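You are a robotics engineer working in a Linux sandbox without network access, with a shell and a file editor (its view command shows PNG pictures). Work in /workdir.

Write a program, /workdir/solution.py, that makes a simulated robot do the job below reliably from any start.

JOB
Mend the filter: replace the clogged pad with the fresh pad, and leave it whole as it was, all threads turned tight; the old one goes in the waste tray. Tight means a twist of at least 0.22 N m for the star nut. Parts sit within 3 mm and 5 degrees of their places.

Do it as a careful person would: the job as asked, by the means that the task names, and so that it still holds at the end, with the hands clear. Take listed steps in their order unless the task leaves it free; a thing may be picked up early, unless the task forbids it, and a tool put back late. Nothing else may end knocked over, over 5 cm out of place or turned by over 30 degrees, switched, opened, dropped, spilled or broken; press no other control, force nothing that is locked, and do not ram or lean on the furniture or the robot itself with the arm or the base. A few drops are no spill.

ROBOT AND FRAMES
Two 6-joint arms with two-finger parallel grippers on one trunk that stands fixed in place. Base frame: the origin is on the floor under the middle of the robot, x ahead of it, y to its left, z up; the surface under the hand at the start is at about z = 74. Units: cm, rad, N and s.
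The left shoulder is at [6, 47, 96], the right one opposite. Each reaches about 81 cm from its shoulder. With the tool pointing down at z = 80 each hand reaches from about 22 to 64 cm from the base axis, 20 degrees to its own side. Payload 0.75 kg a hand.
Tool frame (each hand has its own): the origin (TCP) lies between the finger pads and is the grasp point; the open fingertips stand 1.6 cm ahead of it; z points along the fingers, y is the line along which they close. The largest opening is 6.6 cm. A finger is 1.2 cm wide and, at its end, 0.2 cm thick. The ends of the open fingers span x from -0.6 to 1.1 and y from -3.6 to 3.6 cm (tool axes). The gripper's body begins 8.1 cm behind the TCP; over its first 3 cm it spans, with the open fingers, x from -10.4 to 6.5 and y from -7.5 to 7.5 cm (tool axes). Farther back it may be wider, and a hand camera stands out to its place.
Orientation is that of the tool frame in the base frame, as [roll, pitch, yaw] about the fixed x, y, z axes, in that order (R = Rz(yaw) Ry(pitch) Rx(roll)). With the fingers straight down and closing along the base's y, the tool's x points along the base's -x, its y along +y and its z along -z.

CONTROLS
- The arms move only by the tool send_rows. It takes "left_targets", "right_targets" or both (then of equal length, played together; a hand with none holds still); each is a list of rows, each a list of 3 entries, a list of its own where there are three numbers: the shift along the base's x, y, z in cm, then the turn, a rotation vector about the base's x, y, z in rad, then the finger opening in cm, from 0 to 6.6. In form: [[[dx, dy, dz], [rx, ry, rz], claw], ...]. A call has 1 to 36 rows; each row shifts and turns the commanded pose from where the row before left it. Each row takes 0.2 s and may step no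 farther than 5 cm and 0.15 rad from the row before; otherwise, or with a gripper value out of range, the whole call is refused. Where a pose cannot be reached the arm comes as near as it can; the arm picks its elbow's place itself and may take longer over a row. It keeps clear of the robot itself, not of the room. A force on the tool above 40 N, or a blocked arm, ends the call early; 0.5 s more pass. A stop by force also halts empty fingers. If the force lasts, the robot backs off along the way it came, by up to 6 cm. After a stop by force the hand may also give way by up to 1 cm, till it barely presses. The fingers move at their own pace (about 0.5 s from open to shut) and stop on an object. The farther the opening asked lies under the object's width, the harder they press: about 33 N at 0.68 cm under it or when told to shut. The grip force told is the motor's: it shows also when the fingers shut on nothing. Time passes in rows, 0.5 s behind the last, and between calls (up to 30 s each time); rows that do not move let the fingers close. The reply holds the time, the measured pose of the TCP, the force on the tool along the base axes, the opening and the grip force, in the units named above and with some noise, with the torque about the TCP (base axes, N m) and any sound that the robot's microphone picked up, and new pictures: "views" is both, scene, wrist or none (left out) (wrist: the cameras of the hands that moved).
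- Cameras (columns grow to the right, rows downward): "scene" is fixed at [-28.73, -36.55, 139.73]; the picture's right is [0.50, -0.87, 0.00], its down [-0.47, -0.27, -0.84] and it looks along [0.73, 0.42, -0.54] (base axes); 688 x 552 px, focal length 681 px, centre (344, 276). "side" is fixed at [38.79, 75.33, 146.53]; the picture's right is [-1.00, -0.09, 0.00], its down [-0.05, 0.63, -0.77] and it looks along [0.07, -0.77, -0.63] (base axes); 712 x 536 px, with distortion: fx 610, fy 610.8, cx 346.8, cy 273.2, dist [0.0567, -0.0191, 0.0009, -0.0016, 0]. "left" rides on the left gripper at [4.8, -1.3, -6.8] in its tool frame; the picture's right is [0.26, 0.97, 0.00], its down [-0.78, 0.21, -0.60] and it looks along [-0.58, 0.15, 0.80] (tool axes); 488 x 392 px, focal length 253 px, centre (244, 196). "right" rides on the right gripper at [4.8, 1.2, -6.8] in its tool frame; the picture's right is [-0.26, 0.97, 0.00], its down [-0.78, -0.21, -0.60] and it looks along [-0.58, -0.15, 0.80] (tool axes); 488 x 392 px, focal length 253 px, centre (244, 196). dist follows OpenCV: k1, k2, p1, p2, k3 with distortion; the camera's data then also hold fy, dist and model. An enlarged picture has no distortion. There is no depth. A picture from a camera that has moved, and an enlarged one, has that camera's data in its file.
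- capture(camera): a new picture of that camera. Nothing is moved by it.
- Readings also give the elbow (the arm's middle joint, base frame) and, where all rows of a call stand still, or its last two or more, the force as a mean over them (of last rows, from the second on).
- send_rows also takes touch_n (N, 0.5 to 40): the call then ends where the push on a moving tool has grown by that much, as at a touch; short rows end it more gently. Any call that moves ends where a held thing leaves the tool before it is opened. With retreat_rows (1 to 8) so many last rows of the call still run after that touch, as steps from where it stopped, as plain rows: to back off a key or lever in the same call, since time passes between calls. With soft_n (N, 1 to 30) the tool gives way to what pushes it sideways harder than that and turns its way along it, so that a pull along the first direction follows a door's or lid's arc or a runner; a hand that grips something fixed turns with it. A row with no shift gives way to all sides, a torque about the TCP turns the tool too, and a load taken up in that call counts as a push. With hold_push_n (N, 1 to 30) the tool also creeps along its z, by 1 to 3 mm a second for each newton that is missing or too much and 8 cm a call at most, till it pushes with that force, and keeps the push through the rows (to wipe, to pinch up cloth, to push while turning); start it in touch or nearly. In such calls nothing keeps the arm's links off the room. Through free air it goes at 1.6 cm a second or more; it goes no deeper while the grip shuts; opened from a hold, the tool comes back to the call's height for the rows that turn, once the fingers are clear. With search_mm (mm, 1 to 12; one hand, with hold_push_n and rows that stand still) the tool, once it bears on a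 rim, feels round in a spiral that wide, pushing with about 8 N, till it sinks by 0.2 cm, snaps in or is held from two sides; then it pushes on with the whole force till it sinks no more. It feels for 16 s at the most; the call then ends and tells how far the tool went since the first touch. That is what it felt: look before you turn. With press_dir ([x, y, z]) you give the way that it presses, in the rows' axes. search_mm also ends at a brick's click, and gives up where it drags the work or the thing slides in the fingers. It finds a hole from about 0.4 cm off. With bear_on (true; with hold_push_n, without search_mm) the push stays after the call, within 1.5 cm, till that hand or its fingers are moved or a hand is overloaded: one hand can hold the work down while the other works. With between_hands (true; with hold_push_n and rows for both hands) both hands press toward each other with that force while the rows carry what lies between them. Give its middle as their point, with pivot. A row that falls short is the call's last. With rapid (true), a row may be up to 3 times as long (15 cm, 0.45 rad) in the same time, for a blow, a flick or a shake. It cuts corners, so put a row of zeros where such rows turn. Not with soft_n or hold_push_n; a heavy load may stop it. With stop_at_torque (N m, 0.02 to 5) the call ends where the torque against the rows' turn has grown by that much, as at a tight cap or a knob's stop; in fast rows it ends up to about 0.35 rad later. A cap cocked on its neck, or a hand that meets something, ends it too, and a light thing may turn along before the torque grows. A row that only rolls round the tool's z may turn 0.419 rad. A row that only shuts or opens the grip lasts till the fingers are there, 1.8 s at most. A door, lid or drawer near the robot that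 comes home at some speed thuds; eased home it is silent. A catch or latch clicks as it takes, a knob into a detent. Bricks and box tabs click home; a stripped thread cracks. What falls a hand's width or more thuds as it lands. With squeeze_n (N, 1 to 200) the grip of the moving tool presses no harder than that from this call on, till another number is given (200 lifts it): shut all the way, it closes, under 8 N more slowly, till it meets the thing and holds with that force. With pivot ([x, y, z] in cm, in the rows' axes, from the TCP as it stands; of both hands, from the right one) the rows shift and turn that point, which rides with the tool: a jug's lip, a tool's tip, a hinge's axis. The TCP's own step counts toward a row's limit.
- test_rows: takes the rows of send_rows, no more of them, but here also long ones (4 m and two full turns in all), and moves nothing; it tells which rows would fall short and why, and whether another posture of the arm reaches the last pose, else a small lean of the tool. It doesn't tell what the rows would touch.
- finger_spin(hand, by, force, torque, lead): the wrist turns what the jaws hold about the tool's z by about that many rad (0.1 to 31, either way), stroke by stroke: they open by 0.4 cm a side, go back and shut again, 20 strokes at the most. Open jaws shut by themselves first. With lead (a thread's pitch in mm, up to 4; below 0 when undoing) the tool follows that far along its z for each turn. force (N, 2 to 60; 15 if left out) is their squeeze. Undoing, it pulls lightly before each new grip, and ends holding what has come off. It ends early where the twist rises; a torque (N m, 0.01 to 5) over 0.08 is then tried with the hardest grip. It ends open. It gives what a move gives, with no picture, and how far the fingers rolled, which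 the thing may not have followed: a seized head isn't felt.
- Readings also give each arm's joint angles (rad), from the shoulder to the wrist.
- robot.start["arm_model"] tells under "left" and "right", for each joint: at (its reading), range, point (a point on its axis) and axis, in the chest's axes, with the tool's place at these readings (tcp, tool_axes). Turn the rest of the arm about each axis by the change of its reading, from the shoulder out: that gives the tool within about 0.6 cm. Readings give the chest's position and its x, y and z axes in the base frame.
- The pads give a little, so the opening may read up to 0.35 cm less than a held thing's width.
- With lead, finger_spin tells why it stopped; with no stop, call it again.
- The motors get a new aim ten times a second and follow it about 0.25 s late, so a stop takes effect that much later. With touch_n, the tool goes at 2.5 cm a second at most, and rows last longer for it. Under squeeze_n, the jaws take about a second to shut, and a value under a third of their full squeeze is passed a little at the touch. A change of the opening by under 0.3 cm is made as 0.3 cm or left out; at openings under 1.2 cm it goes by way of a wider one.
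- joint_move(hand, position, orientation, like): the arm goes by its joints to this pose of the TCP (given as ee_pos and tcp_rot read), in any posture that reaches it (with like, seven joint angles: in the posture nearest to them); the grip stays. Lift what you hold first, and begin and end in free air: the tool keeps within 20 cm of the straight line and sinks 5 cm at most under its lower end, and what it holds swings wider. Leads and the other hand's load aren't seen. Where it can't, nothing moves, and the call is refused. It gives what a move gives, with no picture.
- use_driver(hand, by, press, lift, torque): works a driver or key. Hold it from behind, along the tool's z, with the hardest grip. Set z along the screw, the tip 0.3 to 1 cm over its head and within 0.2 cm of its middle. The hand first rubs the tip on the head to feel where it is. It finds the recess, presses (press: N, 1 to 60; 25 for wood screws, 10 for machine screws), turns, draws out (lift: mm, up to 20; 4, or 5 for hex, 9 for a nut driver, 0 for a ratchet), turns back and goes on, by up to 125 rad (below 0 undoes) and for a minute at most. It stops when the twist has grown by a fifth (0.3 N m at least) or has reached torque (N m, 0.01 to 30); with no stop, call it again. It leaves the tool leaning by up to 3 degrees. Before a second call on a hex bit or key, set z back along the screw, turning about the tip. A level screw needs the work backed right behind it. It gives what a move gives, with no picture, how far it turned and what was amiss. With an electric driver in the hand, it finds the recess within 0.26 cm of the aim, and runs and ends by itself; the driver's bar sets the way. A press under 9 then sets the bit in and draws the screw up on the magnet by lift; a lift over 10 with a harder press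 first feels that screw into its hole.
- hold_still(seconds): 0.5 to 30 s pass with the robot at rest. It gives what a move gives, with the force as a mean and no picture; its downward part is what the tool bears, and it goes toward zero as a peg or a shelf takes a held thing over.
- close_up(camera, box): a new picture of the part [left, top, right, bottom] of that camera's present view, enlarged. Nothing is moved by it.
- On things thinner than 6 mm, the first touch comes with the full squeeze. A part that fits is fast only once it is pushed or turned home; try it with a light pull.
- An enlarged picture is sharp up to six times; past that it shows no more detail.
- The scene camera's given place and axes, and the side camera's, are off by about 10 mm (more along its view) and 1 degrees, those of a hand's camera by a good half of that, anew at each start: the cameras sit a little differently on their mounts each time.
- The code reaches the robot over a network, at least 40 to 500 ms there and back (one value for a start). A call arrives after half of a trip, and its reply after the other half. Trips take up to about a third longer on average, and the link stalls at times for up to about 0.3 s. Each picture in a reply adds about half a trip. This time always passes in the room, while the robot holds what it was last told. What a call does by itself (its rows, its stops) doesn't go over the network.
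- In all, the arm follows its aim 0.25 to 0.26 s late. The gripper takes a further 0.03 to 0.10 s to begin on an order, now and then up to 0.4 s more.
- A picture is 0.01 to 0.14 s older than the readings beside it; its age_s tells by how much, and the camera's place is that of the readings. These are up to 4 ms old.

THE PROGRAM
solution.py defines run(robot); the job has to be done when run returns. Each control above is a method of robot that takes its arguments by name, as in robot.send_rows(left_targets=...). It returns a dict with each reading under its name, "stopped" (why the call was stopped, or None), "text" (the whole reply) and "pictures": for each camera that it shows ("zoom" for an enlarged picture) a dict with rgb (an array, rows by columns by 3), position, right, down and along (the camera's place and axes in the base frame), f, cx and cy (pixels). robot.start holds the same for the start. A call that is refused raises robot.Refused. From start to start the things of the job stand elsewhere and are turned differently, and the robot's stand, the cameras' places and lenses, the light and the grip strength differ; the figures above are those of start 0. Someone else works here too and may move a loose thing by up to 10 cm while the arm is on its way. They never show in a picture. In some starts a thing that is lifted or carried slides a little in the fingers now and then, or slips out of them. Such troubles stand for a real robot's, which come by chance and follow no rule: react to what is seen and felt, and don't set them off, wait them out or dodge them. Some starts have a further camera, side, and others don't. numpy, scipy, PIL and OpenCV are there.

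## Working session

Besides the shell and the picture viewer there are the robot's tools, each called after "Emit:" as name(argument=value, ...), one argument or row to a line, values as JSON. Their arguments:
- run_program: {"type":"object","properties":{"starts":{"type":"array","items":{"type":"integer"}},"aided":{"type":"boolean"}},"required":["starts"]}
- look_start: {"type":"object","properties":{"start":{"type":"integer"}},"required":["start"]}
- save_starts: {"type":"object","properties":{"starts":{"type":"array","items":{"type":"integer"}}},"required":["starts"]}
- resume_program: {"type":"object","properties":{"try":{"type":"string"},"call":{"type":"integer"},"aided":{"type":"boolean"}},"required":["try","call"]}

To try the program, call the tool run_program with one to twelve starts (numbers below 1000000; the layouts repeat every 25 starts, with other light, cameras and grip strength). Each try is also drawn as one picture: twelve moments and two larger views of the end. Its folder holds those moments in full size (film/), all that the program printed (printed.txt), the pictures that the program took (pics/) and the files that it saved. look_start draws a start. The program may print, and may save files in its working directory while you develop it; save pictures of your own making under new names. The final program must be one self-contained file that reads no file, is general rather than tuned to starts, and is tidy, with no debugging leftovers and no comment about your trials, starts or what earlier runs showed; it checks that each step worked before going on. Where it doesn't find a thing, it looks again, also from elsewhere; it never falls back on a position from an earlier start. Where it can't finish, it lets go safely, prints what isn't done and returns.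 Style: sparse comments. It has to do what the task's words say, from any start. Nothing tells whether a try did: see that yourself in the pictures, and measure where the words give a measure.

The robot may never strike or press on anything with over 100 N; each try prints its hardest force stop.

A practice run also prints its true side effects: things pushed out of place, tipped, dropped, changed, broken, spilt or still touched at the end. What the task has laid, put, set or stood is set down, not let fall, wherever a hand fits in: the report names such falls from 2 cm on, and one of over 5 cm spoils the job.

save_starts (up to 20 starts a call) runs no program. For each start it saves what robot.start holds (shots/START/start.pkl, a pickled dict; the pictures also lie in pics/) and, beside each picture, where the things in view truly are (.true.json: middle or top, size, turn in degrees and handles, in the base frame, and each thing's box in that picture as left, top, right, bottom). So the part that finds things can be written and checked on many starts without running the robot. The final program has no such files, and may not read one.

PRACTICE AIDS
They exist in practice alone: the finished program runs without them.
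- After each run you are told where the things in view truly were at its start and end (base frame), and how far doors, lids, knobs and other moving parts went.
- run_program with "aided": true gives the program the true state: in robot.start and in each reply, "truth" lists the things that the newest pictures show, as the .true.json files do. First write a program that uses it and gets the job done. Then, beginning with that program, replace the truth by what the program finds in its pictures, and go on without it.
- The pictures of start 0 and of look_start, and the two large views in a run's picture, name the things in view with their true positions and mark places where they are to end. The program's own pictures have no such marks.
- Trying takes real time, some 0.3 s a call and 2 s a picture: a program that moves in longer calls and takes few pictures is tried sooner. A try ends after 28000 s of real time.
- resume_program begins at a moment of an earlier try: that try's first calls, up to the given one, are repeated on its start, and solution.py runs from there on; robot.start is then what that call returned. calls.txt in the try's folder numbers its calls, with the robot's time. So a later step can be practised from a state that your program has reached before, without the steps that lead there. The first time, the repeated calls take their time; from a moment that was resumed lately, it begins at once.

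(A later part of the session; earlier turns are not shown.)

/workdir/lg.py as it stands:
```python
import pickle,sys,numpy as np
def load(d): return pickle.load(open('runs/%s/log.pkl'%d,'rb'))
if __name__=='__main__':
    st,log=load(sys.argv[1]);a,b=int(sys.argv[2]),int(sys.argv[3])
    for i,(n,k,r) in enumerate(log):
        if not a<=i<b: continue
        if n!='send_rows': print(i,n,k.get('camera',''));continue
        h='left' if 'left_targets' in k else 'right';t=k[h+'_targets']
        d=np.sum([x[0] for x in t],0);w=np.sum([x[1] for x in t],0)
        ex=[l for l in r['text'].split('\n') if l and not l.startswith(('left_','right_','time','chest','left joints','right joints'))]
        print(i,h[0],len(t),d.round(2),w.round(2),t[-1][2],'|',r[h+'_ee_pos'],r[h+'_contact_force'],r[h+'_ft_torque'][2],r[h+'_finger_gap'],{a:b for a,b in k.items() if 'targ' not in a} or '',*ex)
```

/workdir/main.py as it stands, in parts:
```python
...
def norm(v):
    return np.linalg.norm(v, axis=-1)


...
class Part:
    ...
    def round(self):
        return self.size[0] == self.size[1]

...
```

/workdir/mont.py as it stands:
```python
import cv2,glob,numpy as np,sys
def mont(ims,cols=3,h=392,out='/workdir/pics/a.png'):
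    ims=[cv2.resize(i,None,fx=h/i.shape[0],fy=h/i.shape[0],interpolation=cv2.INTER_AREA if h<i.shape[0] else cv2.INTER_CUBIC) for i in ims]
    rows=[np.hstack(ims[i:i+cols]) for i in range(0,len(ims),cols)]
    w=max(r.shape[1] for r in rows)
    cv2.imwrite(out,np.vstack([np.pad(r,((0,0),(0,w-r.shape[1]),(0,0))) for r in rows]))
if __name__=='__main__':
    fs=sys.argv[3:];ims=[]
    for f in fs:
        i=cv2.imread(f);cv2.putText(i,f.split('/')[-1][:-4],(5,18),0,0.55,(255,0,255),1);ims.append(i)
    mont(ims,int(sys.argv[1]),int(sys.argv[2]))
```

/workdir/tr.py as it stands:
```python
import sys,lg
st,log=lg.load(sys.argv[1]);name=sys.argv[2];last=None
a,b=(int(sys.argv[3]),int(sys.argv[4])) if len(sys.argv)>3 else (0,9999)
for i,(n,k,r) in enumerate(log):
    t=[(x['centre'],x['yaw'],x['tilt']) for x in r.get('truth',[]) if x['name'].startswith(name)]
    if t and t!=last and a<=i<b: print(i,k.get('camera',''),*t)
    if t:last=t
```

```bash
cd /workdir && cat p5_bench.py
```

```text
# ---------------------------------------------------------------- seeing

GOOD_FIT, FAIR_FIT = 0.63, 0.45
EASY_REACH = 58.5
TILTS = ([spin(x=angle * DEG) for angle in (-30, -15, 15, 30)]
         + [spin(y=angle * DEG) for angle in (-40, -24, -12, 12, 24, 40)])
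SLIDES = [spin(y=angle * DEG) @ shift(x, 0, z) for angle in (-25, 0, 25) for x in (-2.5, 0, 2.5) for z in (0, 1)]
NUT_RESTS = [spin(), spin(y=np.pi)] + [spin(z=yaw * DEG) @ spin(y=tilt * DEG)
                                       for tilt in (47, 90) for yaw in range(0, 360, 30)]


class Bench:
    """What is known of the things on the table, and the looking that keeps it true."""

    def __init__(self, robot):
        self.robot = robot
        self.arms = [Arm(robot, 'left'), Arm(robot, 'right')]
        self.clogged = plate('clogged pad', 5.8, 0.9, 3.5, PURPLE)
        self.fresh = plate('fresh pad', 5.8, 0.9, 3.5, GREEN, window=True)
        self.plates = [plate('collector plate', 5.0, 1.4, 4.4, BLACK),
                       plate('feed plate', 5.8, 1.4, 5.8, BLUE),
                       plate('coarse pad', 5.0, 0.9, 7.2, YELLOW, window=True),
                       plate('head plate', 5.8, 1.4, 8.1, STEEL, barb=True)]
        self.nuts = [star_nut(x) for x in STUDS]
        self.wanted = [self.fresh, *self.plates, *self.nuts]
        self.foot, self.tray = Part('filter', (20, 12, 1.0), None, None), waste_tray()
        self.things = [self.foot, self.tray, self.clogged, *self.wanted]
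        self.lost, self.tight, self.main = [self.foot, self.fresh, self.tray], [], None
        self.restack([self.clogged, *self.plates, *self.nuts])

    def restack(self, stack):
        self.stack = sorted(stack, key=lambda part: (part.seat[2, 3], part.seat[0, 3]))
        self.tight = [nut for nut in self.tight if nut in stack]
        self.foot.shape = filter_shape(self.stack)

    def unstack(self, part):
        self.restack([other for other in self.stack if other is not part])

    def lose(self, part):
        """Marks a part as to be looked for, and returns the mishap to raise."""
        self.lost = [part] + [other for other in self.lost if other is not part]
        return Mishap(f'the {part.name} is not where it should be')

    def lying(self):
        """The things at known places, without those on the studs."""
        return [thing for thing in self.things if thing not in self.stack + self.lost + [arm.load for arm in self.arms]]

    def off_seat(self, part):
        return (inv(self.foot.pose @ part.seat) @ part.pose)[:3, 3]

    def nearest(self, T):
        return min(self.arms, key=lambda arm: norm(arm.shoulder - T[:3, 3]) - 4 * (arm is self.main))

    def nut_stretch(self, arm):
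        return max(arm.stretch(self.foot.pose @ nut.seat @ shift(z=4.5) @ DOWN) for nut in self.nuts)

    def use(self, arm):
        """Sends the other arm out of the way."""
        for other in self.arms:
            rest = other.over((28, 0.9 * other.shoulder[1], CRUISE + 8))
            if other is not arm and apart(other.tool, rest) > 3:
                other.travel(rest)

    def look_at(self, arm, point, height, twist=0.0):
        self.use(arm)
        goal = arm.over(point + UP * height, twist) @ shift(0.36 * (height + 6.8) - 4.8)
        try:
            arm.travel(arm.leaned(goal, EASY_REACH, point), claw=OPEN)
        except Mishap:
            if arm.reply['stopped']:
                raise
            arm.reset_command()
        return arm.look()

    def rest(self, part, T):
        part.pose = levelled(T, STUD_TOP if part is self.foot else part.size[2]) if tilt_of(T) < 3 * DEG else T

    def sight(self, view, part, spread):
        """Refines a resting part's pose from a picture."""
        found = part.fit([view], part.pose, spread)
        if found.quality < FAIR_FIT:
            wide = part.fit([view], part.pose, np.multiply(spread, 2.5), 400)
            if wide.quality > FAIR_FIT + 0.1:
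                found = wide
            elif found.quality < FAIR_FIT - 0.07 or apart(found.pose, wide.pose) > 0.2:
                raise self.lose(part)
        self.rest(part, found.pose)

    def sight_load(self, arm, into=None):
        """Measures how the load sits in the fingers, and checks that what it goes into is still in place."""
        part, view = arm.load, arm.look()
        found = part.fit([view], view.tool @ arm.held, (1.5, 3, 1.5, 0.25, 0.1, 0.2))
        for enough, slides in ((GOOD_FIT, [shift()]), (FAIR_FIT + 0.1, SLIDES)):
            if found.quality < enough:
                wide = max((part.fit([view], view.tool @ slide @ arm.held, (6, 12, 3, 1.0, 0.15, 0.6), 400)
                            for slide in slides), key=lambda f: f.quality)
                found = wide if wide.quality > found.quality + 0.03 else found
        if found.quality < FAIR_FIT - 0.05:
            raise Mishap(f'the {part.name} does not sit in the fingers as it should')
        arm.held = inv(view.tool) @ found.pose
        view.cover(apply(found.pose, part.hull))
        if into:
            found = fit([view], into.shape, into.pose, (0.5, 0.5, 2, 0.4, 0.4, 0.2))
            if found.share > 0.1 and found.quality < FAIR_FIT - 0.15:
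                raise self.lose(into)
            if part.round and found.quality > FAIR_FIT:
                self.rest(into, found.pose)
        return view

    def refine_studs(self, view, studs, spread):
        found = fit([view], stud_shape(NUT_SEAT, self.foot.shape.solids, studs), self.foot.pose, spread)
        if found.quality > FAIR_FIT - 0.1:
            self.rest(self.foot, found.pose)

    def sight_studs(self):
        """Measures the studs from where the hand holds a plate over them, and checks the topmost plate."""
        arm = self.main
        self.use(arm)
        tool = min((self.foot.pose @ R @ shift(1.5, 0, STUD_TOP + 3.5) @ DOWN for R in self.foot.turns()),
                   key=lambda T: abs(arm.twist(T)))
        arm.travel(arm.leaned(tool, EASY_REACH + 1), claw=OPEN)
        view = arm.look()
        self.sight(view, self.foot, (0.5, 0.5, 2, 0.4, 0.4, 0.2))
        if not any(part.round for part in self.stack):
            self.refine_studs(view, STUDS, (0.2, 0.2, 0.7, 0.1, 0.1, 0.08))
            for part in self.stack[-1:]:
                part.pose = self.foot.pose @ part.seat
                self.sight(view, part, (1, 1, 1, 0.15, 0.15, 0.3))
                if abs(self.off_seat(part)[2]) > 0.4:
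                    raise self.lose(part)

    def other_nuts(self, part):
        return [self.foot.pose @ nut.seat if nut in self.stack else nut.pose
                for nut in self.nuts if nut is not part and nut not in self.lost]

    def may_lie(self, part, T):
        """Whether T is on the table, and not inside the filter, whose steel looks much like other things."""
        if not (10 < T[0, 3] < 67 and abs(T[1, 3]) < 66):
            return False
        if part is self.foot or part.round:
            return True
        core = np.vstack([rectangle(*np.multiply(part.size[:2], k), min(part.size[2], 1.2) * 0.6) for k in (0.3, 0.7)])
        return all(distance_to(apply(T, core[:, :3]), self.foot.pose, solid - [[0, 0, 0], [0, 0, 0.15]]) > 0
                   for solid in self.foot.shape.solids)

    def guesses(self, view, part, centre, span):
        """Poses at which a picture may show the part flat on the table, the likeliest first."""
        if part.round:
            others = [view.on_plane(view.pixels(apply(T, UP * KNOB_MIDDLE)), TABLE + KNOB_MIDDLE)
                      for T in self.other_nuts(part)]
            found = [upright(*spot[:2], 0) for spot in red_spots(view, TABLE + KNOB_MIDDLE, 3.6)
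                     if all(norm(spot - other) > 2.5 for other in others)]
        else:
            tops = distinct(rectangles(view, *part.size[:2], (*centre, TABLE + part.size[2]), span), 30)
            found = [T for T in (shift(z=-part.size[2]) @ top for top in tops) if part.matches(view, T, False)]
        if part is self.foot:
            spots = red_spots(view, TABLE + NUT_SEAT + KNOB_MIDDLE, 3.6)
            found[:0] = [upright(*(a + b)[:2] / 2, np.arctan2(*(a - b)[1::-1]))
                         for a, b in combinations(spots, 2) if 8.3 < norm(a - b) < 11]
        return [T for T in found if self.may_lie(part, T)]

    def fallen_guesses(self, views, part, centre):
        """Lists of poses at which a fallen part may lie, the likelier ones first."""
        if part.round:
            for body in sorted(red_bodies(views, 3.6), key=lambda T: norm(T[:2, 3] - centre)):
                if all(norm(body[:3, 3] - apply(T, UP * KNOB_MIDDLE)) > 2 for T in self.other_nuts(part)):
                    yield [body @ rest @ shift(z=-KNOB_MIDDLE) for rest in NUT_RESTS]
            return
        if norm(self.foot.pose[:2, 3] - centre) < 8:
            yield [self.foot.pose @ T for T in (part.seat, shift(z=NUT_SEAT), shift(z=STUD_TOP),
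                                                *(shift(z=STUD_TOP - 1) @ spin(y=k * DEG) for k in (-12, 12)))]
        for tilts in ([spin()], TILTS):
            peaks = [(score, top @ shift(z=-part.size[2])) for view in views for tilt in tilts
                     for z in np.arange(-12 * np.sin(tilt_of(tilt)), 13, 1.5) + TABLE + part.size[2]
                     for score, top in rectangles(view, *part.size[:2], (*centre, z), 40, tilt)]
            peaks = [(score, T) for score, T in peaks
                     if -0.8 < part.lowest(T) - TABLE < (STUD_TOP + 1 if apart(T, self.foot.pose) < 6 else 3)]
            yield [T for T in distinct(peaks, 80)
                   if sum(part.matches(view, T) for view in views) > 1 and self.may_lie(part, T)][:14]

    def best_fit(self, views, part, guesses, spread, trials=200):
        fits = [part.fit(views, T if part.pose is None else part.turned_like(T, part.pose), spread, trials)
                for T in guesses]
        least = FAIR_FIT + (0.05 if len(views) == 1 else -0.03)
        return max((f for f in fits if f.quality > least and f.share > 0.4 and self.may_lie(part, f.pose)),
                   key=lambda f: f.support, default=Fit())

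    def spot(self, arm, part, place, again=True):
        """Looks for a part on and around a place; returns whether it is there."""
        twist = 1.6 * np.sign(arm.bearing(place)) * (place[0, 3] < STAND[1, 0] + 7)
        view = self.look_at(arm, apply(place, (0, 0, 7 if part is self.foot else 0)), 17, twist)
        spread = (1.5, 1.5, 3, 0.5, 0.5, 0.3) if arm.calibrated else (3, 3, 5, 0.8, 0.8, 1)
        found = near = part.fit([view], place, spread, 200)
        if near.quality < GOOD_FIT or part in self.lost or not arm.calibrated:
            found = self.best_fit([view], part, [place] + self.guesses(view, part, place[:2, 3], 52)[:6], spread)
            unmoved = part.pose is not None and apart(near.pose, part.pose) < 0.7 and arm.calibrated
            if unmoved and near.quality > max(FAIR_FIT - 0.05, found.quality - 0.08):
                found = near
        if found.pose is None:
            return False
        self.rest(part, found.pose)
        if again and apart(place, found.pose) > 4:
            return self.spot(arm, part, part.pose, False)
        if not arm.calibrated and part is not self.tray:
            return self.calibrate(arm, part)
        return True

    def survey(self, arm, part, place, again=True):
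        """Looks from three sides for a part that may have fallen; returns whether it is there."""
        self.prepare(arm)
        centre, found = place[:2, 3], Fit()
        point = np.r_[centre, TABLE + (7 if apart(place, self.foot.pose) < 8 else 1)]
        views = [self.look_at(arm, point, 17, twist) for twist in (0, 1.6, -1.6)]
        for guesses in self.fallen_guesses(views, part, centre):
            found = max(found, self.best_fit(views, part, guesses, (6, 6, 5, 0.6, 0.6, 0.7)), key=lambda f: f.support)
            if found.quality > GOOD_FIT:
                break
        if found.pose is None:
            return False
        self.rest(part, found.pose)
        if again and apart(place, found.pose) > 6:
            return self.survey(arm, part, part.pose, False)
        off = self.off_seat(part)
        if norm(off[:2]) < 0.6 and abs(off[2]) < 0.4 + THREAD * part.round and tilt_of(part.pose) < 10 * DEG:
            self.restack(self.stack + [part])
        return True

    def overviews(self, part):
        """Pictures of the whole table, each with the middle and the span of what it shows."""
        self.use(None)
        yield View(self.robot.capture(camera='scene')['pictures']['scene']), (42, 0), 110
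        if part.pose is None:
            yield View(self.robot.start['pictures']['scene']), (42, 0), 110
        last = (35, -12) if part.pose is None else part.pose[:2, 3]
        points = [(x, y) for x in (24, 44) for y in (-52, -36, -20, -6, 6, 20, 36, 52)]
        for x, y in sorted(points, key=lambda point: norm(np.subtract(point, last))):
            twist = np.sign(y) * (1.6 if x < 30 else -0.6)
            yield self.look_at(self.nearest(shift(y=y)), np.array([x, y, TABLE]), 28, twist), (x, y), 80

    def likely_places(self, part):
        if part.pose is not None:
            yield upright(*part.pose[:2, 3], yaw_of(part.pose))
        for view, centre, span in self.overviews(part):
            yield from [T for T in part.patches(view) if self.may_lie(part, T)][:1]
            yield from self.guesses(view, part, centre, span)[:2]

    def find(self, part):
        fallen = part.seat is not None and part.pose is not None
        if fallen and apart(part.pose, self.foot.pose) < 15:
            self.unstack(part)
            self.locate(self.main, self.foot)
        search = self.survey if fallen else self.spot
        if not any(search(self.nearest(place), part, place) for place in self.likely_places(part)):
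            raise Trouble(f'the {part.name} is nowhere to be seen')
        self.lost.remove(part)
        self.main = self.main or min(self.arms, key=self.nut_stretch)

    def locate(self, arm, part):
        """Takes a fresh look at a part, with the arm that is to handle it."""
        if part in self.stack:
            self.locate(arm, self.foot)
            part.pose = self.foot.pose @ part.seat
            return
        if part.round or part is self.tray or self.is_astray(part):
            self.prepare(arm)
        if not self.spot(arm, part, part.pose):
            raise self.lose(part)

    def is_astray(self, part):
        return tilt_of(part.pose) > 10 * DEG or part.lowest(part.pose) > TABLE + 0.7

    def prepare(self, arm):
        """Calibrates an arm on the nearest flat thing, unless that has been done."""
        if not arm.calibrated:
            flat = [thing for thing in self.lying() if not (thing.round or thing is self.tray or self.is_astray(thing))]
            self.locate(arm, min(flat + [self.foot], key=lambda thing: norm(thing.pose[:3, 3] - arm.shoulder)))

    def calibrate(self, arm, part):
        """Calibrates an arm on six views of a part; returns whether they agree."""
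        arm.sightings, arm.finger_marks, views = [], [], []
        top = STUD_TOP if part is self.foot else part.size[2]
        for twist, height in ((0, 17), (1.5, 18), (-1.5, 18), (-0.6, 11), (0.7, 11), (2.6, 12)):
            views.append(self.look_at(arm, apply(part.pose, (0, 0, top - 2)), height, twist))
            spread = (2, 2, 3, 0.8, 0.8, 0.6) if len(arm.sightings) < 3 else (1, 1, 1, 0.4, 0.4, 0.3)
            found = part.fit(views[-1:], part.pose, spread, 400)
            if found.quality > FAIR_FIT:
                arm.note(views[-1], found)
                part.pose, _ = arm.calibrate(part.pose)
        arm.mark_fingers(views)
        part.pose, misfits = arm.calibrate(part.pose)
        print('   cal', arm.offsets / DEG, arm.mount_error, misfits, len(arm.finger_marks))  #DBG
        arm.calibrated = np.sum(np.less(misfits, 4)) >= 4
        if not arm.calibrated:
            arm.offsets, arm.mount_error = np.zeros(6), np.zeros(6)
        return arm.calibrated
```

```bash
cd /workdir && python tr.py 035_start113 "star nut" 195 470 | head -20; python tr.py 035_start113 "head" 195 470 | head -30; ls runs/035_start113/pics/*.png | sed 's#.*/##; s#.png##' | awk -F_ '$1>195 && $1<310' | tr '\n' ' '
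```

```text
195  ([45.1, 10.7, 88.3], -166.0, 1) ([35.3, 17.9, 75.1], -30.0, 0)
197  ([50.9, 22.6, 79.2], 83.0, 1) ([35.3, 17.9, 75.1], -30.0, 0)
199  ([50.8, 22.6, 75.1], 84.0, 1) ([35.3, 17.9, 75.1], -30.0, 0)
200  ([50.9, 22.5, 75.1], 84.0, 1) ([35.3, 17.9, 75.1], -30.0, 0)
201  ([50.9, 22.5, 75.1], 84.0, 0) ([35.3, 17.9, 75.1], -30.0, 0)
214  ([63.4, 20.5, 75.8], 26.0, 72) ([35.3, 17.9, 75.1], -30.0, 0)
215 scene ([64.2, 19.1, 75.7], -40.0, 59) ([35.3, 17.9, 75.1], -30.0, 0)
216  ([67.0, 19.6, 75.4], -72.0, 39) ([35.3, 17.9, 75.1], -30.0, 0)
212  ([43.2, 6.4, 88.0], -110.0, 1)
213 left ([43.3, 6.4, 88.0], -110.0, 1)
214  ([46.8, 28.1, 75.6], 37.0, 138)
261  ([47.1, 27.8, 75.6], 36.0, 138)
262  ([47.2, 27.8, 75.6], 36.0, 138)
263  ([47.1, 27.9, 76.8], 36.0, 139)
265  ([38.7, 28.2, 76.7], -1.0, 178)
267  ([38.8, 28.4, 76.5], -1.0, 179)
268  ([38.8, 28.6, 77.4], -1.0, 180)
269  ([38.7, 28.6, 75.8], -1.0, 160)
270  ([38.8, 28.6, 75.8], -1.0, 160)
271  ([38.8, 28.5, 75.8], 0.0, 159)
295  ([38.7, 28.5, 75.8], 0.0, 159)
297  ([38.6, 28.7, 77.6], 0.0, 159)
299  ([38.7, 28.5, 77.4], -1.0, 179)
301  ([39.2, 28.1, 75.8], -1.0, 159)
303  ([39.0, 28.4, 89.1], -1.0, 159)
304  ([38.9, 28.4, 89.1], -1.0, 160)
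305  ([39.0, 28.4, 78.9], -1.0, 160)
306  ([39.0, 28.2, 75.8], -1.0, 159)
332  ([39.2, 28.3, 75.8], 0.0, 159)
333  ([39.1, 28.3, 75.8], 0.0, 159)
334  ([39.0, 28.4, 77.7], 0.0, 160)
336  ([38.7, 28.4, 77.1], -1.0, 180)
338  ([39.0, 28.2, 75.8], -1.0, 159)
340  ([38.8, 28.4, 88.8], -1.0, 159)
342  ([39.1, 28.4, 78.8], -1.0, 159)
343  ([39.0, 28.3, 75.8], -1.0, 159)
344  ([39.1, 28.3, 75.8], -1.0, 159)
345  ([39.0, 28.3, 75.8], -1.0, 159)
198_left 205_left 215_left 223_left 231_left 234_left 240_left 243_left 250_left 252_scene 260_left 262_left 264_left 267_left 270_left 272_left 274_left 277_left 279_scene 285_left 287_scene 293_left 296_left 305_left 307_left 
```

```bash
cd /workdir && cat p4_parts.py
```

```text
# ---------------------------------------------------------------- parts

LENGTH = 12.4
STUDS, STUD_TOP = (-4.8, 4.8), 11.5
NUT_SEAT, THREAD, PITCH = 9.5, 0.8, 0.125
PEDESTAL = box(LENGTH, 5.0, 1.0, 3.5)
KNOB = ((0.8, 1.58, 0), (0.97, 1.72, 0.07), (2.02, 1.72, 0.07), (2.2, 1.58, 0))
HUB = ((0, 0.9, 0), (0.8, 0.9, 0))
KNOB_MIDDLE = 1.5
BARB = ((2.0, 0.42, 0), (3.45, 0.42, 0), (3.6, 0.35, 0))
STEEL, GREY, BLACK = (-1.1, 1.0, 0, 0), (-0.9, -0.05, -0.03, 0.03), (-2.0, -0.6, -0.02, 0.02)
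RED, GREEN, BLUE = (-1.6, 0, 0.8, -0.05), (-1.3, 0, -0.55, -0.37), (-1.3, 0, -0.38, 0.5)
YELLOW, PURPLE = (-1.1, 0.1, 0.15, -0.95), (-1.5, -0.2, 0.33, 0.2)


@dataclass(eq=False)
class Part:
    """Its tint is the least and most brightness, red over green and blue over green.

    Its grips are (awkwardness, tool pose in the part's frame) pairs.
    """
    name: str
    size: tuple
    tint: tuple
    shape: Shape
    seat: np.ndarray = None
    grips: list = None
    pose: np.ndarray = None

    @property
    def solid(self):
        return box(*self.size[:2], 0, self.size[2])

    @property
    def round(self):
        return self.size[0] == self.size[1]

    @property
    def hull(self):
        return np.vstack(self.shape.bodies) if self.round else corners(self.solid)

    def lowest(self, T):
        return apply(T, self.hull)[:, 2].min()

    def allows(self, tints, slack=0.12):
        low, high, *colour = self.tint
        return ((low < tints[..., 0]) & (tints[..., 0] < high)
                & (norm(tints[..., 1:] - colour) < slack + 0.5 * norm(colour)))

    def patches(self, view):
        """Places on the table where a picture has the part's colour, if that is a strong one."""
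        if self.tint is None or self.round:
            return []
        mask = cv2.morphologyEx(view.clear * self.allows(view.tint, -0.03), cv2.MORPH_OPEN, np.ones((2, 2)))
        found = []
        for outline in cv2.findContours(mask, cv2.RETR_EXTERNAL, cv2.CHAIN_APPROX_SIMPLE)[0]:
            points = np.float32([view.on_plane(pixel, TABLE + self.size[2])[:2] for pixel in outline[:, 0]])
            middle, sides, angle = cv2.minAreaRect(points)
            if 3 < cv2.contourArea(points) < 120:
                found.append((np.prod(sides), upright(*middle, (angle + 90 * np.argmax(sides)) * DEG)))
        return distinct(found, 5)

    def matches(self, view, T, if_hidden=True):
        """Whether the picture has the part's colour at T."""
        if self.round:
            points = ring(0, KNOB_MIDDLE, 1.1)[:, :3]
        else:
            points = np.array([(x, y, 1) for x in (-0.46, -0.34, 0.34, 0.46) for y in (-0.3, -0.17, 0.17, 0.3)])
            points *= self.size
        tints = view.tints(apply(T, points))
        return self.tint is None or (self.allows(np.median(tints, 0)) if len(tints) > 2 else if_hidden)

    def fit(self, views, guess, spread, trials=120):
        """The best fit near guess; it has no quality if the colour is wrong."""
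        if self.round:
            spread = (spread[0], spread[0], 7, spread[3], spread[3], spread[5])
        found = max((fit(views, self.shape, guess @ spin(z=phase * DEG), spread, trials)
                     for phase in ((0, 20, -20) if self.round else (0,))), key=lambda f: f.quality)
        return found if np.mean([self.matches(view, found.pose) for view in views]) > 0.5 else Fit(guess, found.share)

    def turns(self):
        """The turns that leave it looking the same."""
        count = 6 if self.round else 2
        return [spin(z=2 * np.pi * k / count) for k in range(count)]

    def turned_like(self, T, model):
        return min((T @ R for R in self.turns()), key=lambda P: abs(wrap(yaw_of(P) - yaw_of(model))))


class Tray(Part):
    def matches(self, view, T, if_hidden=True):
        """Unlike print on paper, the tray has nothing in it that is as bright as the table."""
        inside = np.vstack([rectangle(*self.size)[:, :3] * (k, k - 0.08, 1) for k in (0.88, 0.7, 0.4)])
        bright = view.tints(apply(T, inside))[:, 0] > self.tint[1]
        return bright.sum() <= 0.05 * len(bright) and super().matches(view, T, if_hidden)


def fingertips(x, z, lean=0.0):
    """The tool's pose with the fingertips at this point."""
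    return shift(x, 0, z) @ spin(y=lean) @ DOWN @ shift(-FINGER_X, 0, -TIP)


def plate(name, width, thickness, height, tint, window=False, barb=False):
    solid = box(LENGTH, width, 0, thickness)
    shape = Shape([box_edges(solid)] + [ring(x, thickness, 0.53, 12) for x in STUDS], [solid])
    if window:
        shape.edges.append(rectangle(7.4, 4.0, thickness))
    if barb:
        shape.bodies.append(lathe(BARB, n=12))
    holds = [(x, lean) for x in (1.8, 3.6) for lean in (0, 0.15, 0.3, 0.45, -0.15)] + [(-3.6, -0.15), (-3.6, -0.4)]
    tips = 0.2 * thickness + 0.12 * (width < 5.5)  # a narrow plate lies on a wider one
    grips = [(0.15 * abs(x) + abs(lean) + (x < 0), fingertips(x, tips + 0.5 * abs(lean), lean)) for x, lean in holds]
    return Part(name, (LENGTH, width, thickness), tint, shape, shift(z=height), grips)


def star_nut(x):
    solids = [box(*size, 0.8, 2.2) for size in ((3.1, 1.4), (2.4, 2.4), (1.4, 3.1))] + [box(1.25, 1.25, 0, 0.9)]
    shape = Shape([ring(0, z, 0.44, 20) for z in (0, 2.2)] + [ring(0, 0, 0.9)], solids, [lathe(KNOB, n=36), lathe(HUB)])
    grips = [(0, fingertips(0, 0.9)), (1, spin(z=30 * DEG) @ fingertips(0, 0.9)), (4, fingertips(0, 1.0, -0.5))]
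    return Part('star nut', (3.6, 3.6, 2.2), RED, shape, shift(x, 0, NUT_SEAT), grips)


def waste_tray():
    rims = [line(np.multiply(a, (side, side, 1)), np.multiply(b, (side, side, 1)))
            for side in (-1, 1) for wall in (0, 0.3)
            for a, b in (((-8, 5.5 - wall, 2.8), (8, 5.5 - wall, 2.8)), ((9 - wall, -4.5, 2.8), (9 - wall, 4.5, 2.8)))]
    return Tray('waste tray', (18, 11, 2.8), GREY, Shape(rims))


def stud_shape(low, solids, studs=STUDS):
    return Shape([ring(x, STUD_TOP, 0.32, 16) for x in studs], solids,
                 [lathe(((low, 0.4, 0), (STUD_TOP - 0.08, 0.4, 0)), x, 16) for x in studs])


def filter_shape(stack):
    """The foot with these parts on it."""
    solids = [box(20, 12, 0, 1.0), PEDESTAL] + [apply(part.seat, part.solid) for part in stack if not part.round]
    shape = stud_shape(solids[-1][1, 2], solids)
    shape.edges += [box_edges(solid) for solid in solids]
    for nut in (part for part in stack if part.round):
        shape.edges.append(ring(nut.seat[0, 3], NUT_SEAT + 2.2, 0.44))
        solids.append(apply(nut.seat, box(3.2, 3.2, 0.5, 2.19)))
    return shape


def distance_to(points, T, solid):
    local = apply(inv(T), points)
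    return norm(local - np.clip(local, *solid)).min()
```

```bash
cd /workdir && P=runs/035_start113/pics; python mont.py 4 340 $P/250_left.png $P/252_scene.png $P/260_left.png $P/262_left.png $P/264_left.png $P/267_left.png $P/270_left.png $P/287_scene.png; python lg.py 035_start113 212 216 | cut -c1-250
```

```text
212 l 7 [ 0.14 -0.11  5.81] [-0.01 -0.01  0.  ] 0.0 | [43.65, 7.23, 87.92] [-0.3, 0.2, -6.2] 0.07 5.76 
213 capture left
214 l 27 [ -6.64  21.56 -10.75] [-0.1   0.05  1.88] 0.0 | [40.54, 18.36, 90.1] [1.1, -1.5, 0.2] 0.02 0.0  stopped in row 12 (left hand): the held thing left the tool; the commanded pose is now the measured one
215 capture scene
```

View /workdir/pics/a.png

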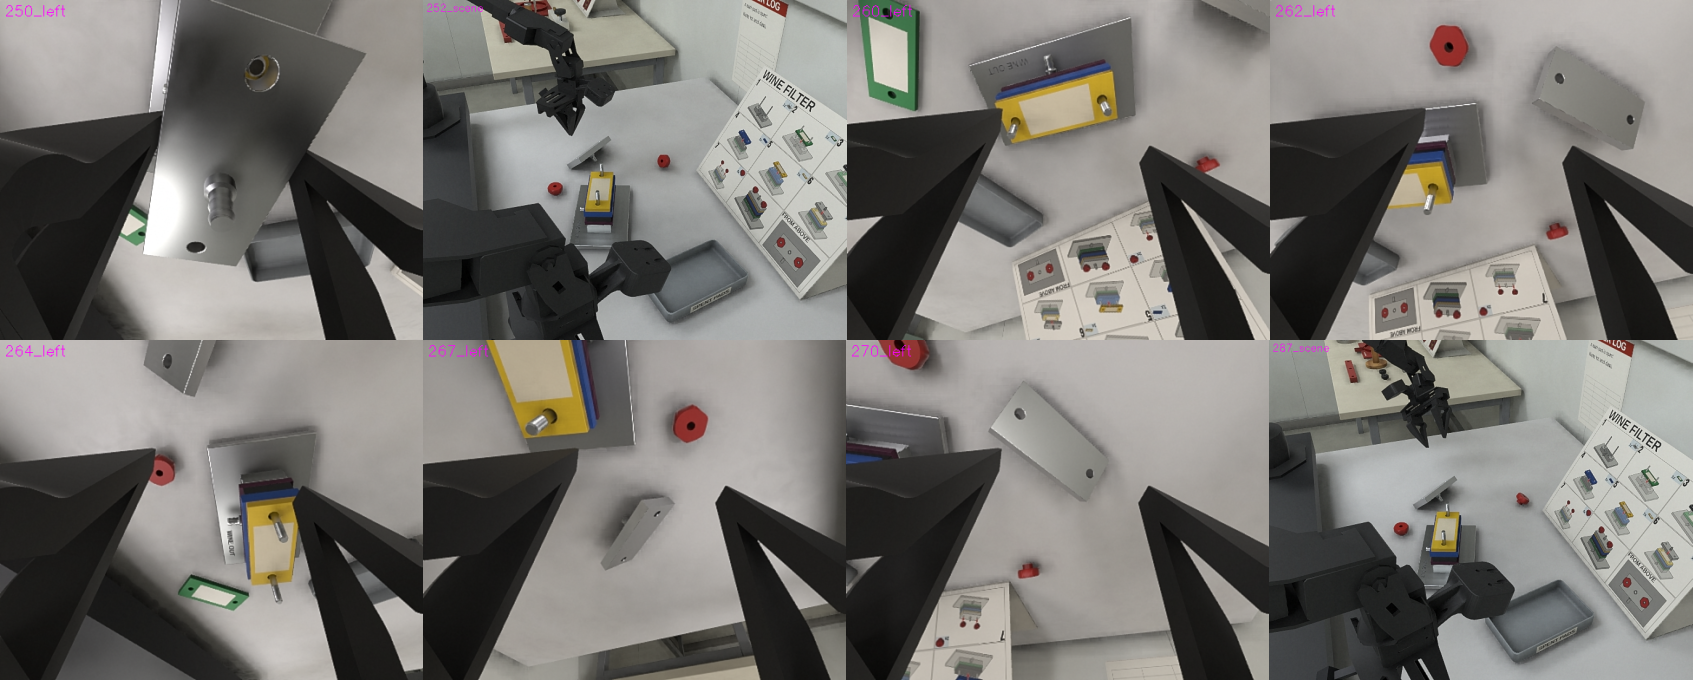

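```bash
cd /workdir && cat slips.py lg.py; ls -d runs/*/log.pkl | sed 's#runs/##; s#_.*##' | uniq -c | tr '\n' ' '
```

```text
import sys,glob,lg,re
for d in sorted(glob.glob('runs/%s_*'%sys.argv[1])):
    st,log=lg.load(d[5:]);tr=open(d+'/trace.txt').read().split('\n')
    for j,l in enumerate(tr):
        m=re.match('Trying again: the (.*) slipped',l)
        if not m:continue
        c=int(tr[j+1].split('c')[-1])-1;n,k,r=log[c];h='left' if 'left_targets' in k else 'right'
        ctx=[x.split()[0] for x in tr[:j] if x[:1].isalpha()][-1]
        after=[x.split(m.group(1))[1] for x in tr[j+3:j+16] if x.startswith('       '+m.group(1))]
        print(d[9:],m.group(1),ctx,'c',c,'rows',len(k[h+'_targets']),r['stopped'][:18] if r['stopped'] else None,'z',log[c-1][2].get(h+'_ee_pos',log[c-2][2].get(h+'_ee_pos')),r[h+'_ee_pos'],after)
import pickle,sys,numpy as np
def load(d): return pickle.load(open('runs/%s/log.pkl'%d,'rb'))
if __name__=='__main__':
    st,log=load(sys.argv[1]);a,b=int(sys.argv[2]),int(sys.argv[3])
    for i,(n,k,r) in enumerate(log):
        if not a<=i<b: continue
        if n!='send_rows': print(i,n,k.get('camera',''));continue
        h='left' if 'left_targets' in k else 'right';t=k[h+'_targets']
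        d=np.sum([x[0] for x in t],0);w=np.sum([x[1] for x in t],0)
        ex=[l for l in r['text'].split('\n') if l and not l.startswith(('left_','right_','time','chest','left joints','right joints'))]
        print(i,h[0],len(t),d.round(2),w.round(2),t[-1][2],'|',r[h+'_ee_pos'],r[h+'_contact_force'],r[h+'_ft_torque'][2],r[h+'_finger_gap'],{a:b for a,b in k.items() if 'targ' not in a} or '',*ex)
      1 005       3 006       1 009       2 010       1 011       1 012       1 013       2 014      12 015      12 016      12 018      12 019       1 020       1 021       1 022       1 023       4 025       8 033      10 035 
```

```bash
cd /workdir && cat > slips2.py <<'E'
import sys,glob,lg,re,numpy as np
for d in sorted(glob.glob('runs/0*/log.pkl')):
    d=d.split('/')[1]
    if d[:3] not in ('015','016','018','019','033','035'): continue
    st,log=lg.load(d)
    for c,(n,k,r) in enumerate(log):
        if n=='send_rows' and r['stopped'] and ('left the tool' in r['stopped'] or r['stopped']=='INJECTED'):
            h='left' if 'left_targets' in k else 'right'
            # which thing: nearest to the tcp in the previous truth
            p=None
            for j in range(c-1,max(c-8,0),-1):
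                rr=log[j][2]
                T=[x for x in rr.get('truth',[]) if 'centre' in x and x['name'] not in('filter foot','waste tray')]
                if T and h+'_ee_pos' in rr:
                    p=min(T,key=lambda x:np.linalg.norm(np.subtract(x['centre'],rr[h+'_ee_pos'])));break
            if p is None: continue
            after=None
            for j in range(c+1,min(c+14,len(log))):
                T=[x for x in log[j][2].get('truth',[]) if x['name']==p['name']]
                if T and (p['name']!='star nut' or len(T)==2): after=T
            e=r[h+'_ee_pos']
            print(d[:3],d[9:],'INJ' if r['stopped']=='INJECTED' else 'nat',p['name'][:9],'c',c,'rows',len(k[h+'_targets']),r['stopped'][11:17],'tcp',np.round(e),[(x['centre'],x['tilt']) for x in after or []])
E
python slips2.py
```

```text
015 2 nat head plat c 216 rows 5 row 5  tcp [45. 12. 89.] [([45.6, 11.2, 83.9], 0)]
015 23 nat head plat c 187 rows 5 row 5  tcp [45. 27. 89.] [([45.7, 26.2, 88.2], 1)]
015 6 nat clogged p c 467 rows 3 row 3  tcp [ 45. -12.  78.] [([44.3, -9.7, 74.4], 0)]
016 1 nat collector c 349 rows 5 row 5  tcp [47. 46. 78.] [([47.8, 46.2, 74.7], 0)]
016 2 nat fresh pad c 359 rows 5 row 5  tcp [48. 49. 78.] [([49.0, 49.2, 74.4], 0)]
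016 23 nat head plat c 189 rows 22 row 9  tcp [36. 31. 90.] [([35.9, 22.4, 76.7], 20)]
016 23 nat clogged p c 278 rows 12 row 12 tcp [45. 27. 89.] [([46.0, 26.2, 77.9], 0)]
016 24 nat clogged p c 262 rows 18 row 18 tcp [ 35. -12.  79.] [([35.1, -13.3, 74.4], 0)]
016 6 nat feed plat c 375 rows 28 row 4  tcp [48. 45. 86.] [([49.4, 44.8, 74.7], 0)]
018 20 nat star nut c 192 rows 25 row 25 tcp [40. 26. 81.] [([47.7, 23.6, 75.1], 0), ([39.5, 25.7, 75.1], 0)]
018 20 nat head plat c 658 rows 22 row 5  tcp [28. 29. 90.] [([28.8, 29.3, 75.8], 0)]
018 35 nat fresh pad c 3879 rows 16 row 15 tcp [27.  0. 80.] [([27.4, 2.0, 74.4], 0)]
018 38 nat clogged p c 575 rows 5 row 5  tcp [29.  9. 78.] [([28.9, 8.2, 74.4], 0)]
018 38 nat clogged p c 2857 rows 16 row 14 tcp [29.  7. 81.] [([29.3, 6.2, 74.4], 0)]
018 38 nat clogged p c 4879 rows 8 row 7  tcp [28.  7. 76.] [([31.2, 6.0, 74.4], 0)]
018 38 nat fresh pad c 7681 rows 16 row 8  tcp [27.  4. 91.] [([35.2, 11.9, 75.2], 172)]
019 0 INJ star nut c 183 rows 6  tcp [46. 26. 81.] [([49.9, 18.2, 75.1], 0), ([46.0, 26.1, 75.1], 0)]
019 0 INJ clogged p c 435 rows 6  tcp [ 57. -27.  82.] [([57.0, -24.7, 74.8], 0)]
019 1 INJ star nut c 119 rows 6  tcp [35. 20. 90.] [([36.0, 20.1, 75.1], 0), ([44.3, 12.1, 84.6], 0)]
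019 1 INJ feed plat c 286 rows 6  tcp [47. 14. 87.] [([47.7, 15.4, 80.5], 0)]
019 1 INJ clogged p c 373 rows 6  tcp [32.  2. 80.] [([32.0, 0.4, 74.4], 0)]
019 1 nat clogged p c 403 rows 29 row 6  tcp [32. -1. 89.] [([32.0, -3.6, 74.4], 0)]
019 12 INJ star nut c 102 rows 6  tcp [30. 17. 90.] [([40.7, 23.0, 84.6], 0), ([41.4, 5.8, 75.1], 180)]
019 12 nat head plat c 564 rows 20 row 4  tcp [48. 37. 87.] [([48.6, 37.4, 75.8], 0)]
019 12 INJ head plat c 724 rows 6  tcp [47. 15. 88.] [([43.4, 19.3, 83.9], 0)]
019 14 INJ head plat c 611 rows 6  tcp [ 46. -12.  90.] [([35.4, -3.6, 83.9], 0)]
019 16 INJ star nut c 115 rows 6  tcp [56. 22. 90.] [([52.2, 29.8, 84.6], 0), ([54.6, 22.6, 85.3], 90)]
019 17 nat head plat c 637 rows 5 row 5  tcp [33. 27. 78.] [([34.5, 27.4, 75.8], 0)]
019 17 INJ star nut c 813 rows 6  tcp [40.  2. 90.] [([45.9, 12.1, 84.6], 0), ([40.8, 2.4, 84.6], 0)]
019 19 INJ clogged p c 373 rows 6  tcp [26. -3. 77.] [([26.3, -7.2, 74.4], 0)]
019 19 INJ feed plat c 598 rows 6  tcp [52. 20. 84.] [([52.7, 17.5, 80.5], 0)]
019 21 INJ fresh pad c 503 rows 6  tcp [43. 11. 81.] [([44.7, 11.6, 77.9], 0)]
019 21 nat coarse pa c 582 rows 5 row 5  tcp [36. 36. 78.] [([37.2, 35.9, 74.4], 0)]
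019 22 INJ head plat c 109 rows 6  tcp [52. 26. 90.] [([46.3, 15.2, 83.9], 0)]
019 22 INJ coarse pa c 586 rows 6  tcp [45. 22. 90.] [([46.4, 15.2, 81.6], 0)]
019 3 INJ star nut c 188 rows 6  tcp [45. 14. 91.] [([54.5, 29.2, 75.1], 0), ([47.3, 14.1, 84.9], 39)]
019 3 nat star nut c 215 rows 25 row 23 tcp [30. 16. 80.] [([54.5, 29.2, 75.1], 0), ([29.4, 16.7, 75.4], 39)]
019 3 INJ feed plat c 336 rows 6  tcp [45. 22. 90.] [([46.3, 17.6, 80.5], 0)]
019 3 INJ fresh pad c 465 rows 6  tcp [45. 20. 88.] [([46.4, 17.6, 77.9], 0)]
019 7 INJ clogged p c 302 rows 6  tcp [39. -4. 77.] [([42.0, -4.2, 74.4], 0)]
019 8 INJ head plat c 124 rows 6  tcp [46. 22. 90.] [([51.8, 14.4, 83.9], 0)]
019 8 INJ clogged p c 287 rows 6  tcp [51. 13. 89.] [([51.8, 14.4, 77.9], 0)]
019 8 INJ head plat c 663 rows 6  tcp [49. 21. 90.] [([51.8, 14.3, 83.9], 0)]
035 113 nat head plat c 214 rows 27 row 12 tcp [41. 18. 90.] [([46.8, 28.1, 75.6], 138)]
035 117 nat feed plat c 476 rows 28 row 4  tcp [32. 37. 89.] [([31.7, 37.1, 74.7], 0)]
035 123 nat feed plat c 240 rows 8 row 4  tcp [38. 53. 77.] [([39.7, 53.0, 74.7], 0)]
```

```bash
cd /workdir && for s in 120 117 110 101 114; do echo == $s; python tr.py 035_start$s "filter foot" | sed 's/, 79.7//; s/, 0)/)/' | awk '{printf "%s | ", $0} END {print ""}' | cut -c1-1100; grep -E "^(unscrew|screw_down|bring_near|thread)" runs/035_start$s/trace.txt | cut -d' ' -f1,2 | tr '\n' ' '; echo; done
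```

```text
== 120
0  ([41.5, 10.4], -23.0) | 123  ([41.5, 10.5], -23.0) | 139  ([41.4, 10.5], -24.0) | 168  ([41.4, 11.1], -21.0) | 176  ([41.4, 11.2], -20.0) | 208  ([41.4, 11.3], -19.0) | 216  ([41.4, 11.4], -19.0) | 688  ([41.4, 11.5], -18.0) | 693  ([41.4, 11.4], -19.0) | 819  ([41.3, 11.5], -19.0) | 
bring_near c78 unscrew c81 unscrew c157 thread c494 thread c522 thread c551 thread c593 thread c623 thread c652 screw_down c667 thread c778 screw_down c798 screw_down c874 screw_down c894 
== 117
0  ([46.4, 5.7], -107.0) | 50  ([45.5, 6.6, 79.8], -106.0) | 51  ([45.2, 6.9, 79.8], -106.0) | 52  ([45.1, 7.1], -106.0) | 53  ([45.0, 7.1], -107.0) | 66  ([45.0, 7.1], -106.0) | 74  ([45.0, 7.2], -106.0) | 83  ([44.9, 7.3], -105.0) | 91  ([44.8, 7.4], -104.0) | 99  ([44.7, 7.5], -104.0) | 107  ([44.5, 7.7], -102.0) | 115  ([44.3, 7.9], -101.0) | 169  ([44.2, 7.9], -101.0) | 682  ([44.1, 7.9], -101.0) | 691  ([44.1, 7.9], -102.0) | 699  ([44.0, 7.9], -102.0) | 707  ([43.9, 7.9], -103.0) | 715  ([43.9, 7.8], -103.0) | 827  ([43.9, 7.9], -103.0) | 835  ([43.8, 7.9], -103.0) | 851  ([43.8, 7.9], -102.0) | 
bring_near c41 unscrew c56 unscrew c134 thread c412 thread c438 thread c476 thread c515 thread c566 thread c608 thread c640 screw_down c686 thread c809 screw_down c822 screw_down c908 screw_down c927 
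== 110
0  ([45.2, 2.1], -107.0) | 48  ([43.3, 4.4, 79.8], -104.0) | 49  ([43.0, 4.6], -105.0) | 50  ([42.8, 4.8], -106.0) | 51  ([42.7, 4.8], -106.0) | 96  ([42.7, 4.9], -106.0) | 104  ([42.6, 5.0], -105.0) | 792  ([42.5, 5.0], -105.0) | 802  ([42.6, 5.0], -105.0) | 809  ([42.5, 5.0], -105.0) | 851  ([42.5, 5.0, 79.8], -105.0) | 852  ([42.5, 5.0], -104.0) | 890  ([42.5, 5.1], -104.0) | 
bring_near c39 unscrew c54 unscrew c133 thread c456 thread c486 thread c515 thread c542 thread c583 thread c619 screw_down c656 thread c757 screw_down c772 screw_down c855 screw_down c882 
== 101
0  ([47.8, 15.2], -138.0) | 80  ([47.8, 15.3], -137.0) | 88  ([47.8, 15.4], -137.0) | 150  ([47.7, 15.4], -137.0) | 184  ([47.6, 15.4], -138.0) | 264  ([47.6, 15.5], -138.0) | 601  ([47.5, 15.5], -138.0) | 
bring_near c41 unscrew c44 unscrew c123 thread c333 thread c371 thread c400 thread c430 thread c461 thread c493 screw_down c504 thread c594 screw_down c605 screw_down c680 screw_down c701 
== 114
0  ([37.6, -0.8], -97.0) | 46  ([35.9, 1.6], -95.0) | 47  ([35.7, 1.8], -96.0) | 48  ([35.6, 2.0], -96.0) | 
bring_near c27 unscrew c52 unscrew c129 thread c417 thread c455 thread c485 thread c526 thread c554 thread c594 screw_down c617 thread c712 screw_down c725 screw_down c803 screw_down c823 
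```

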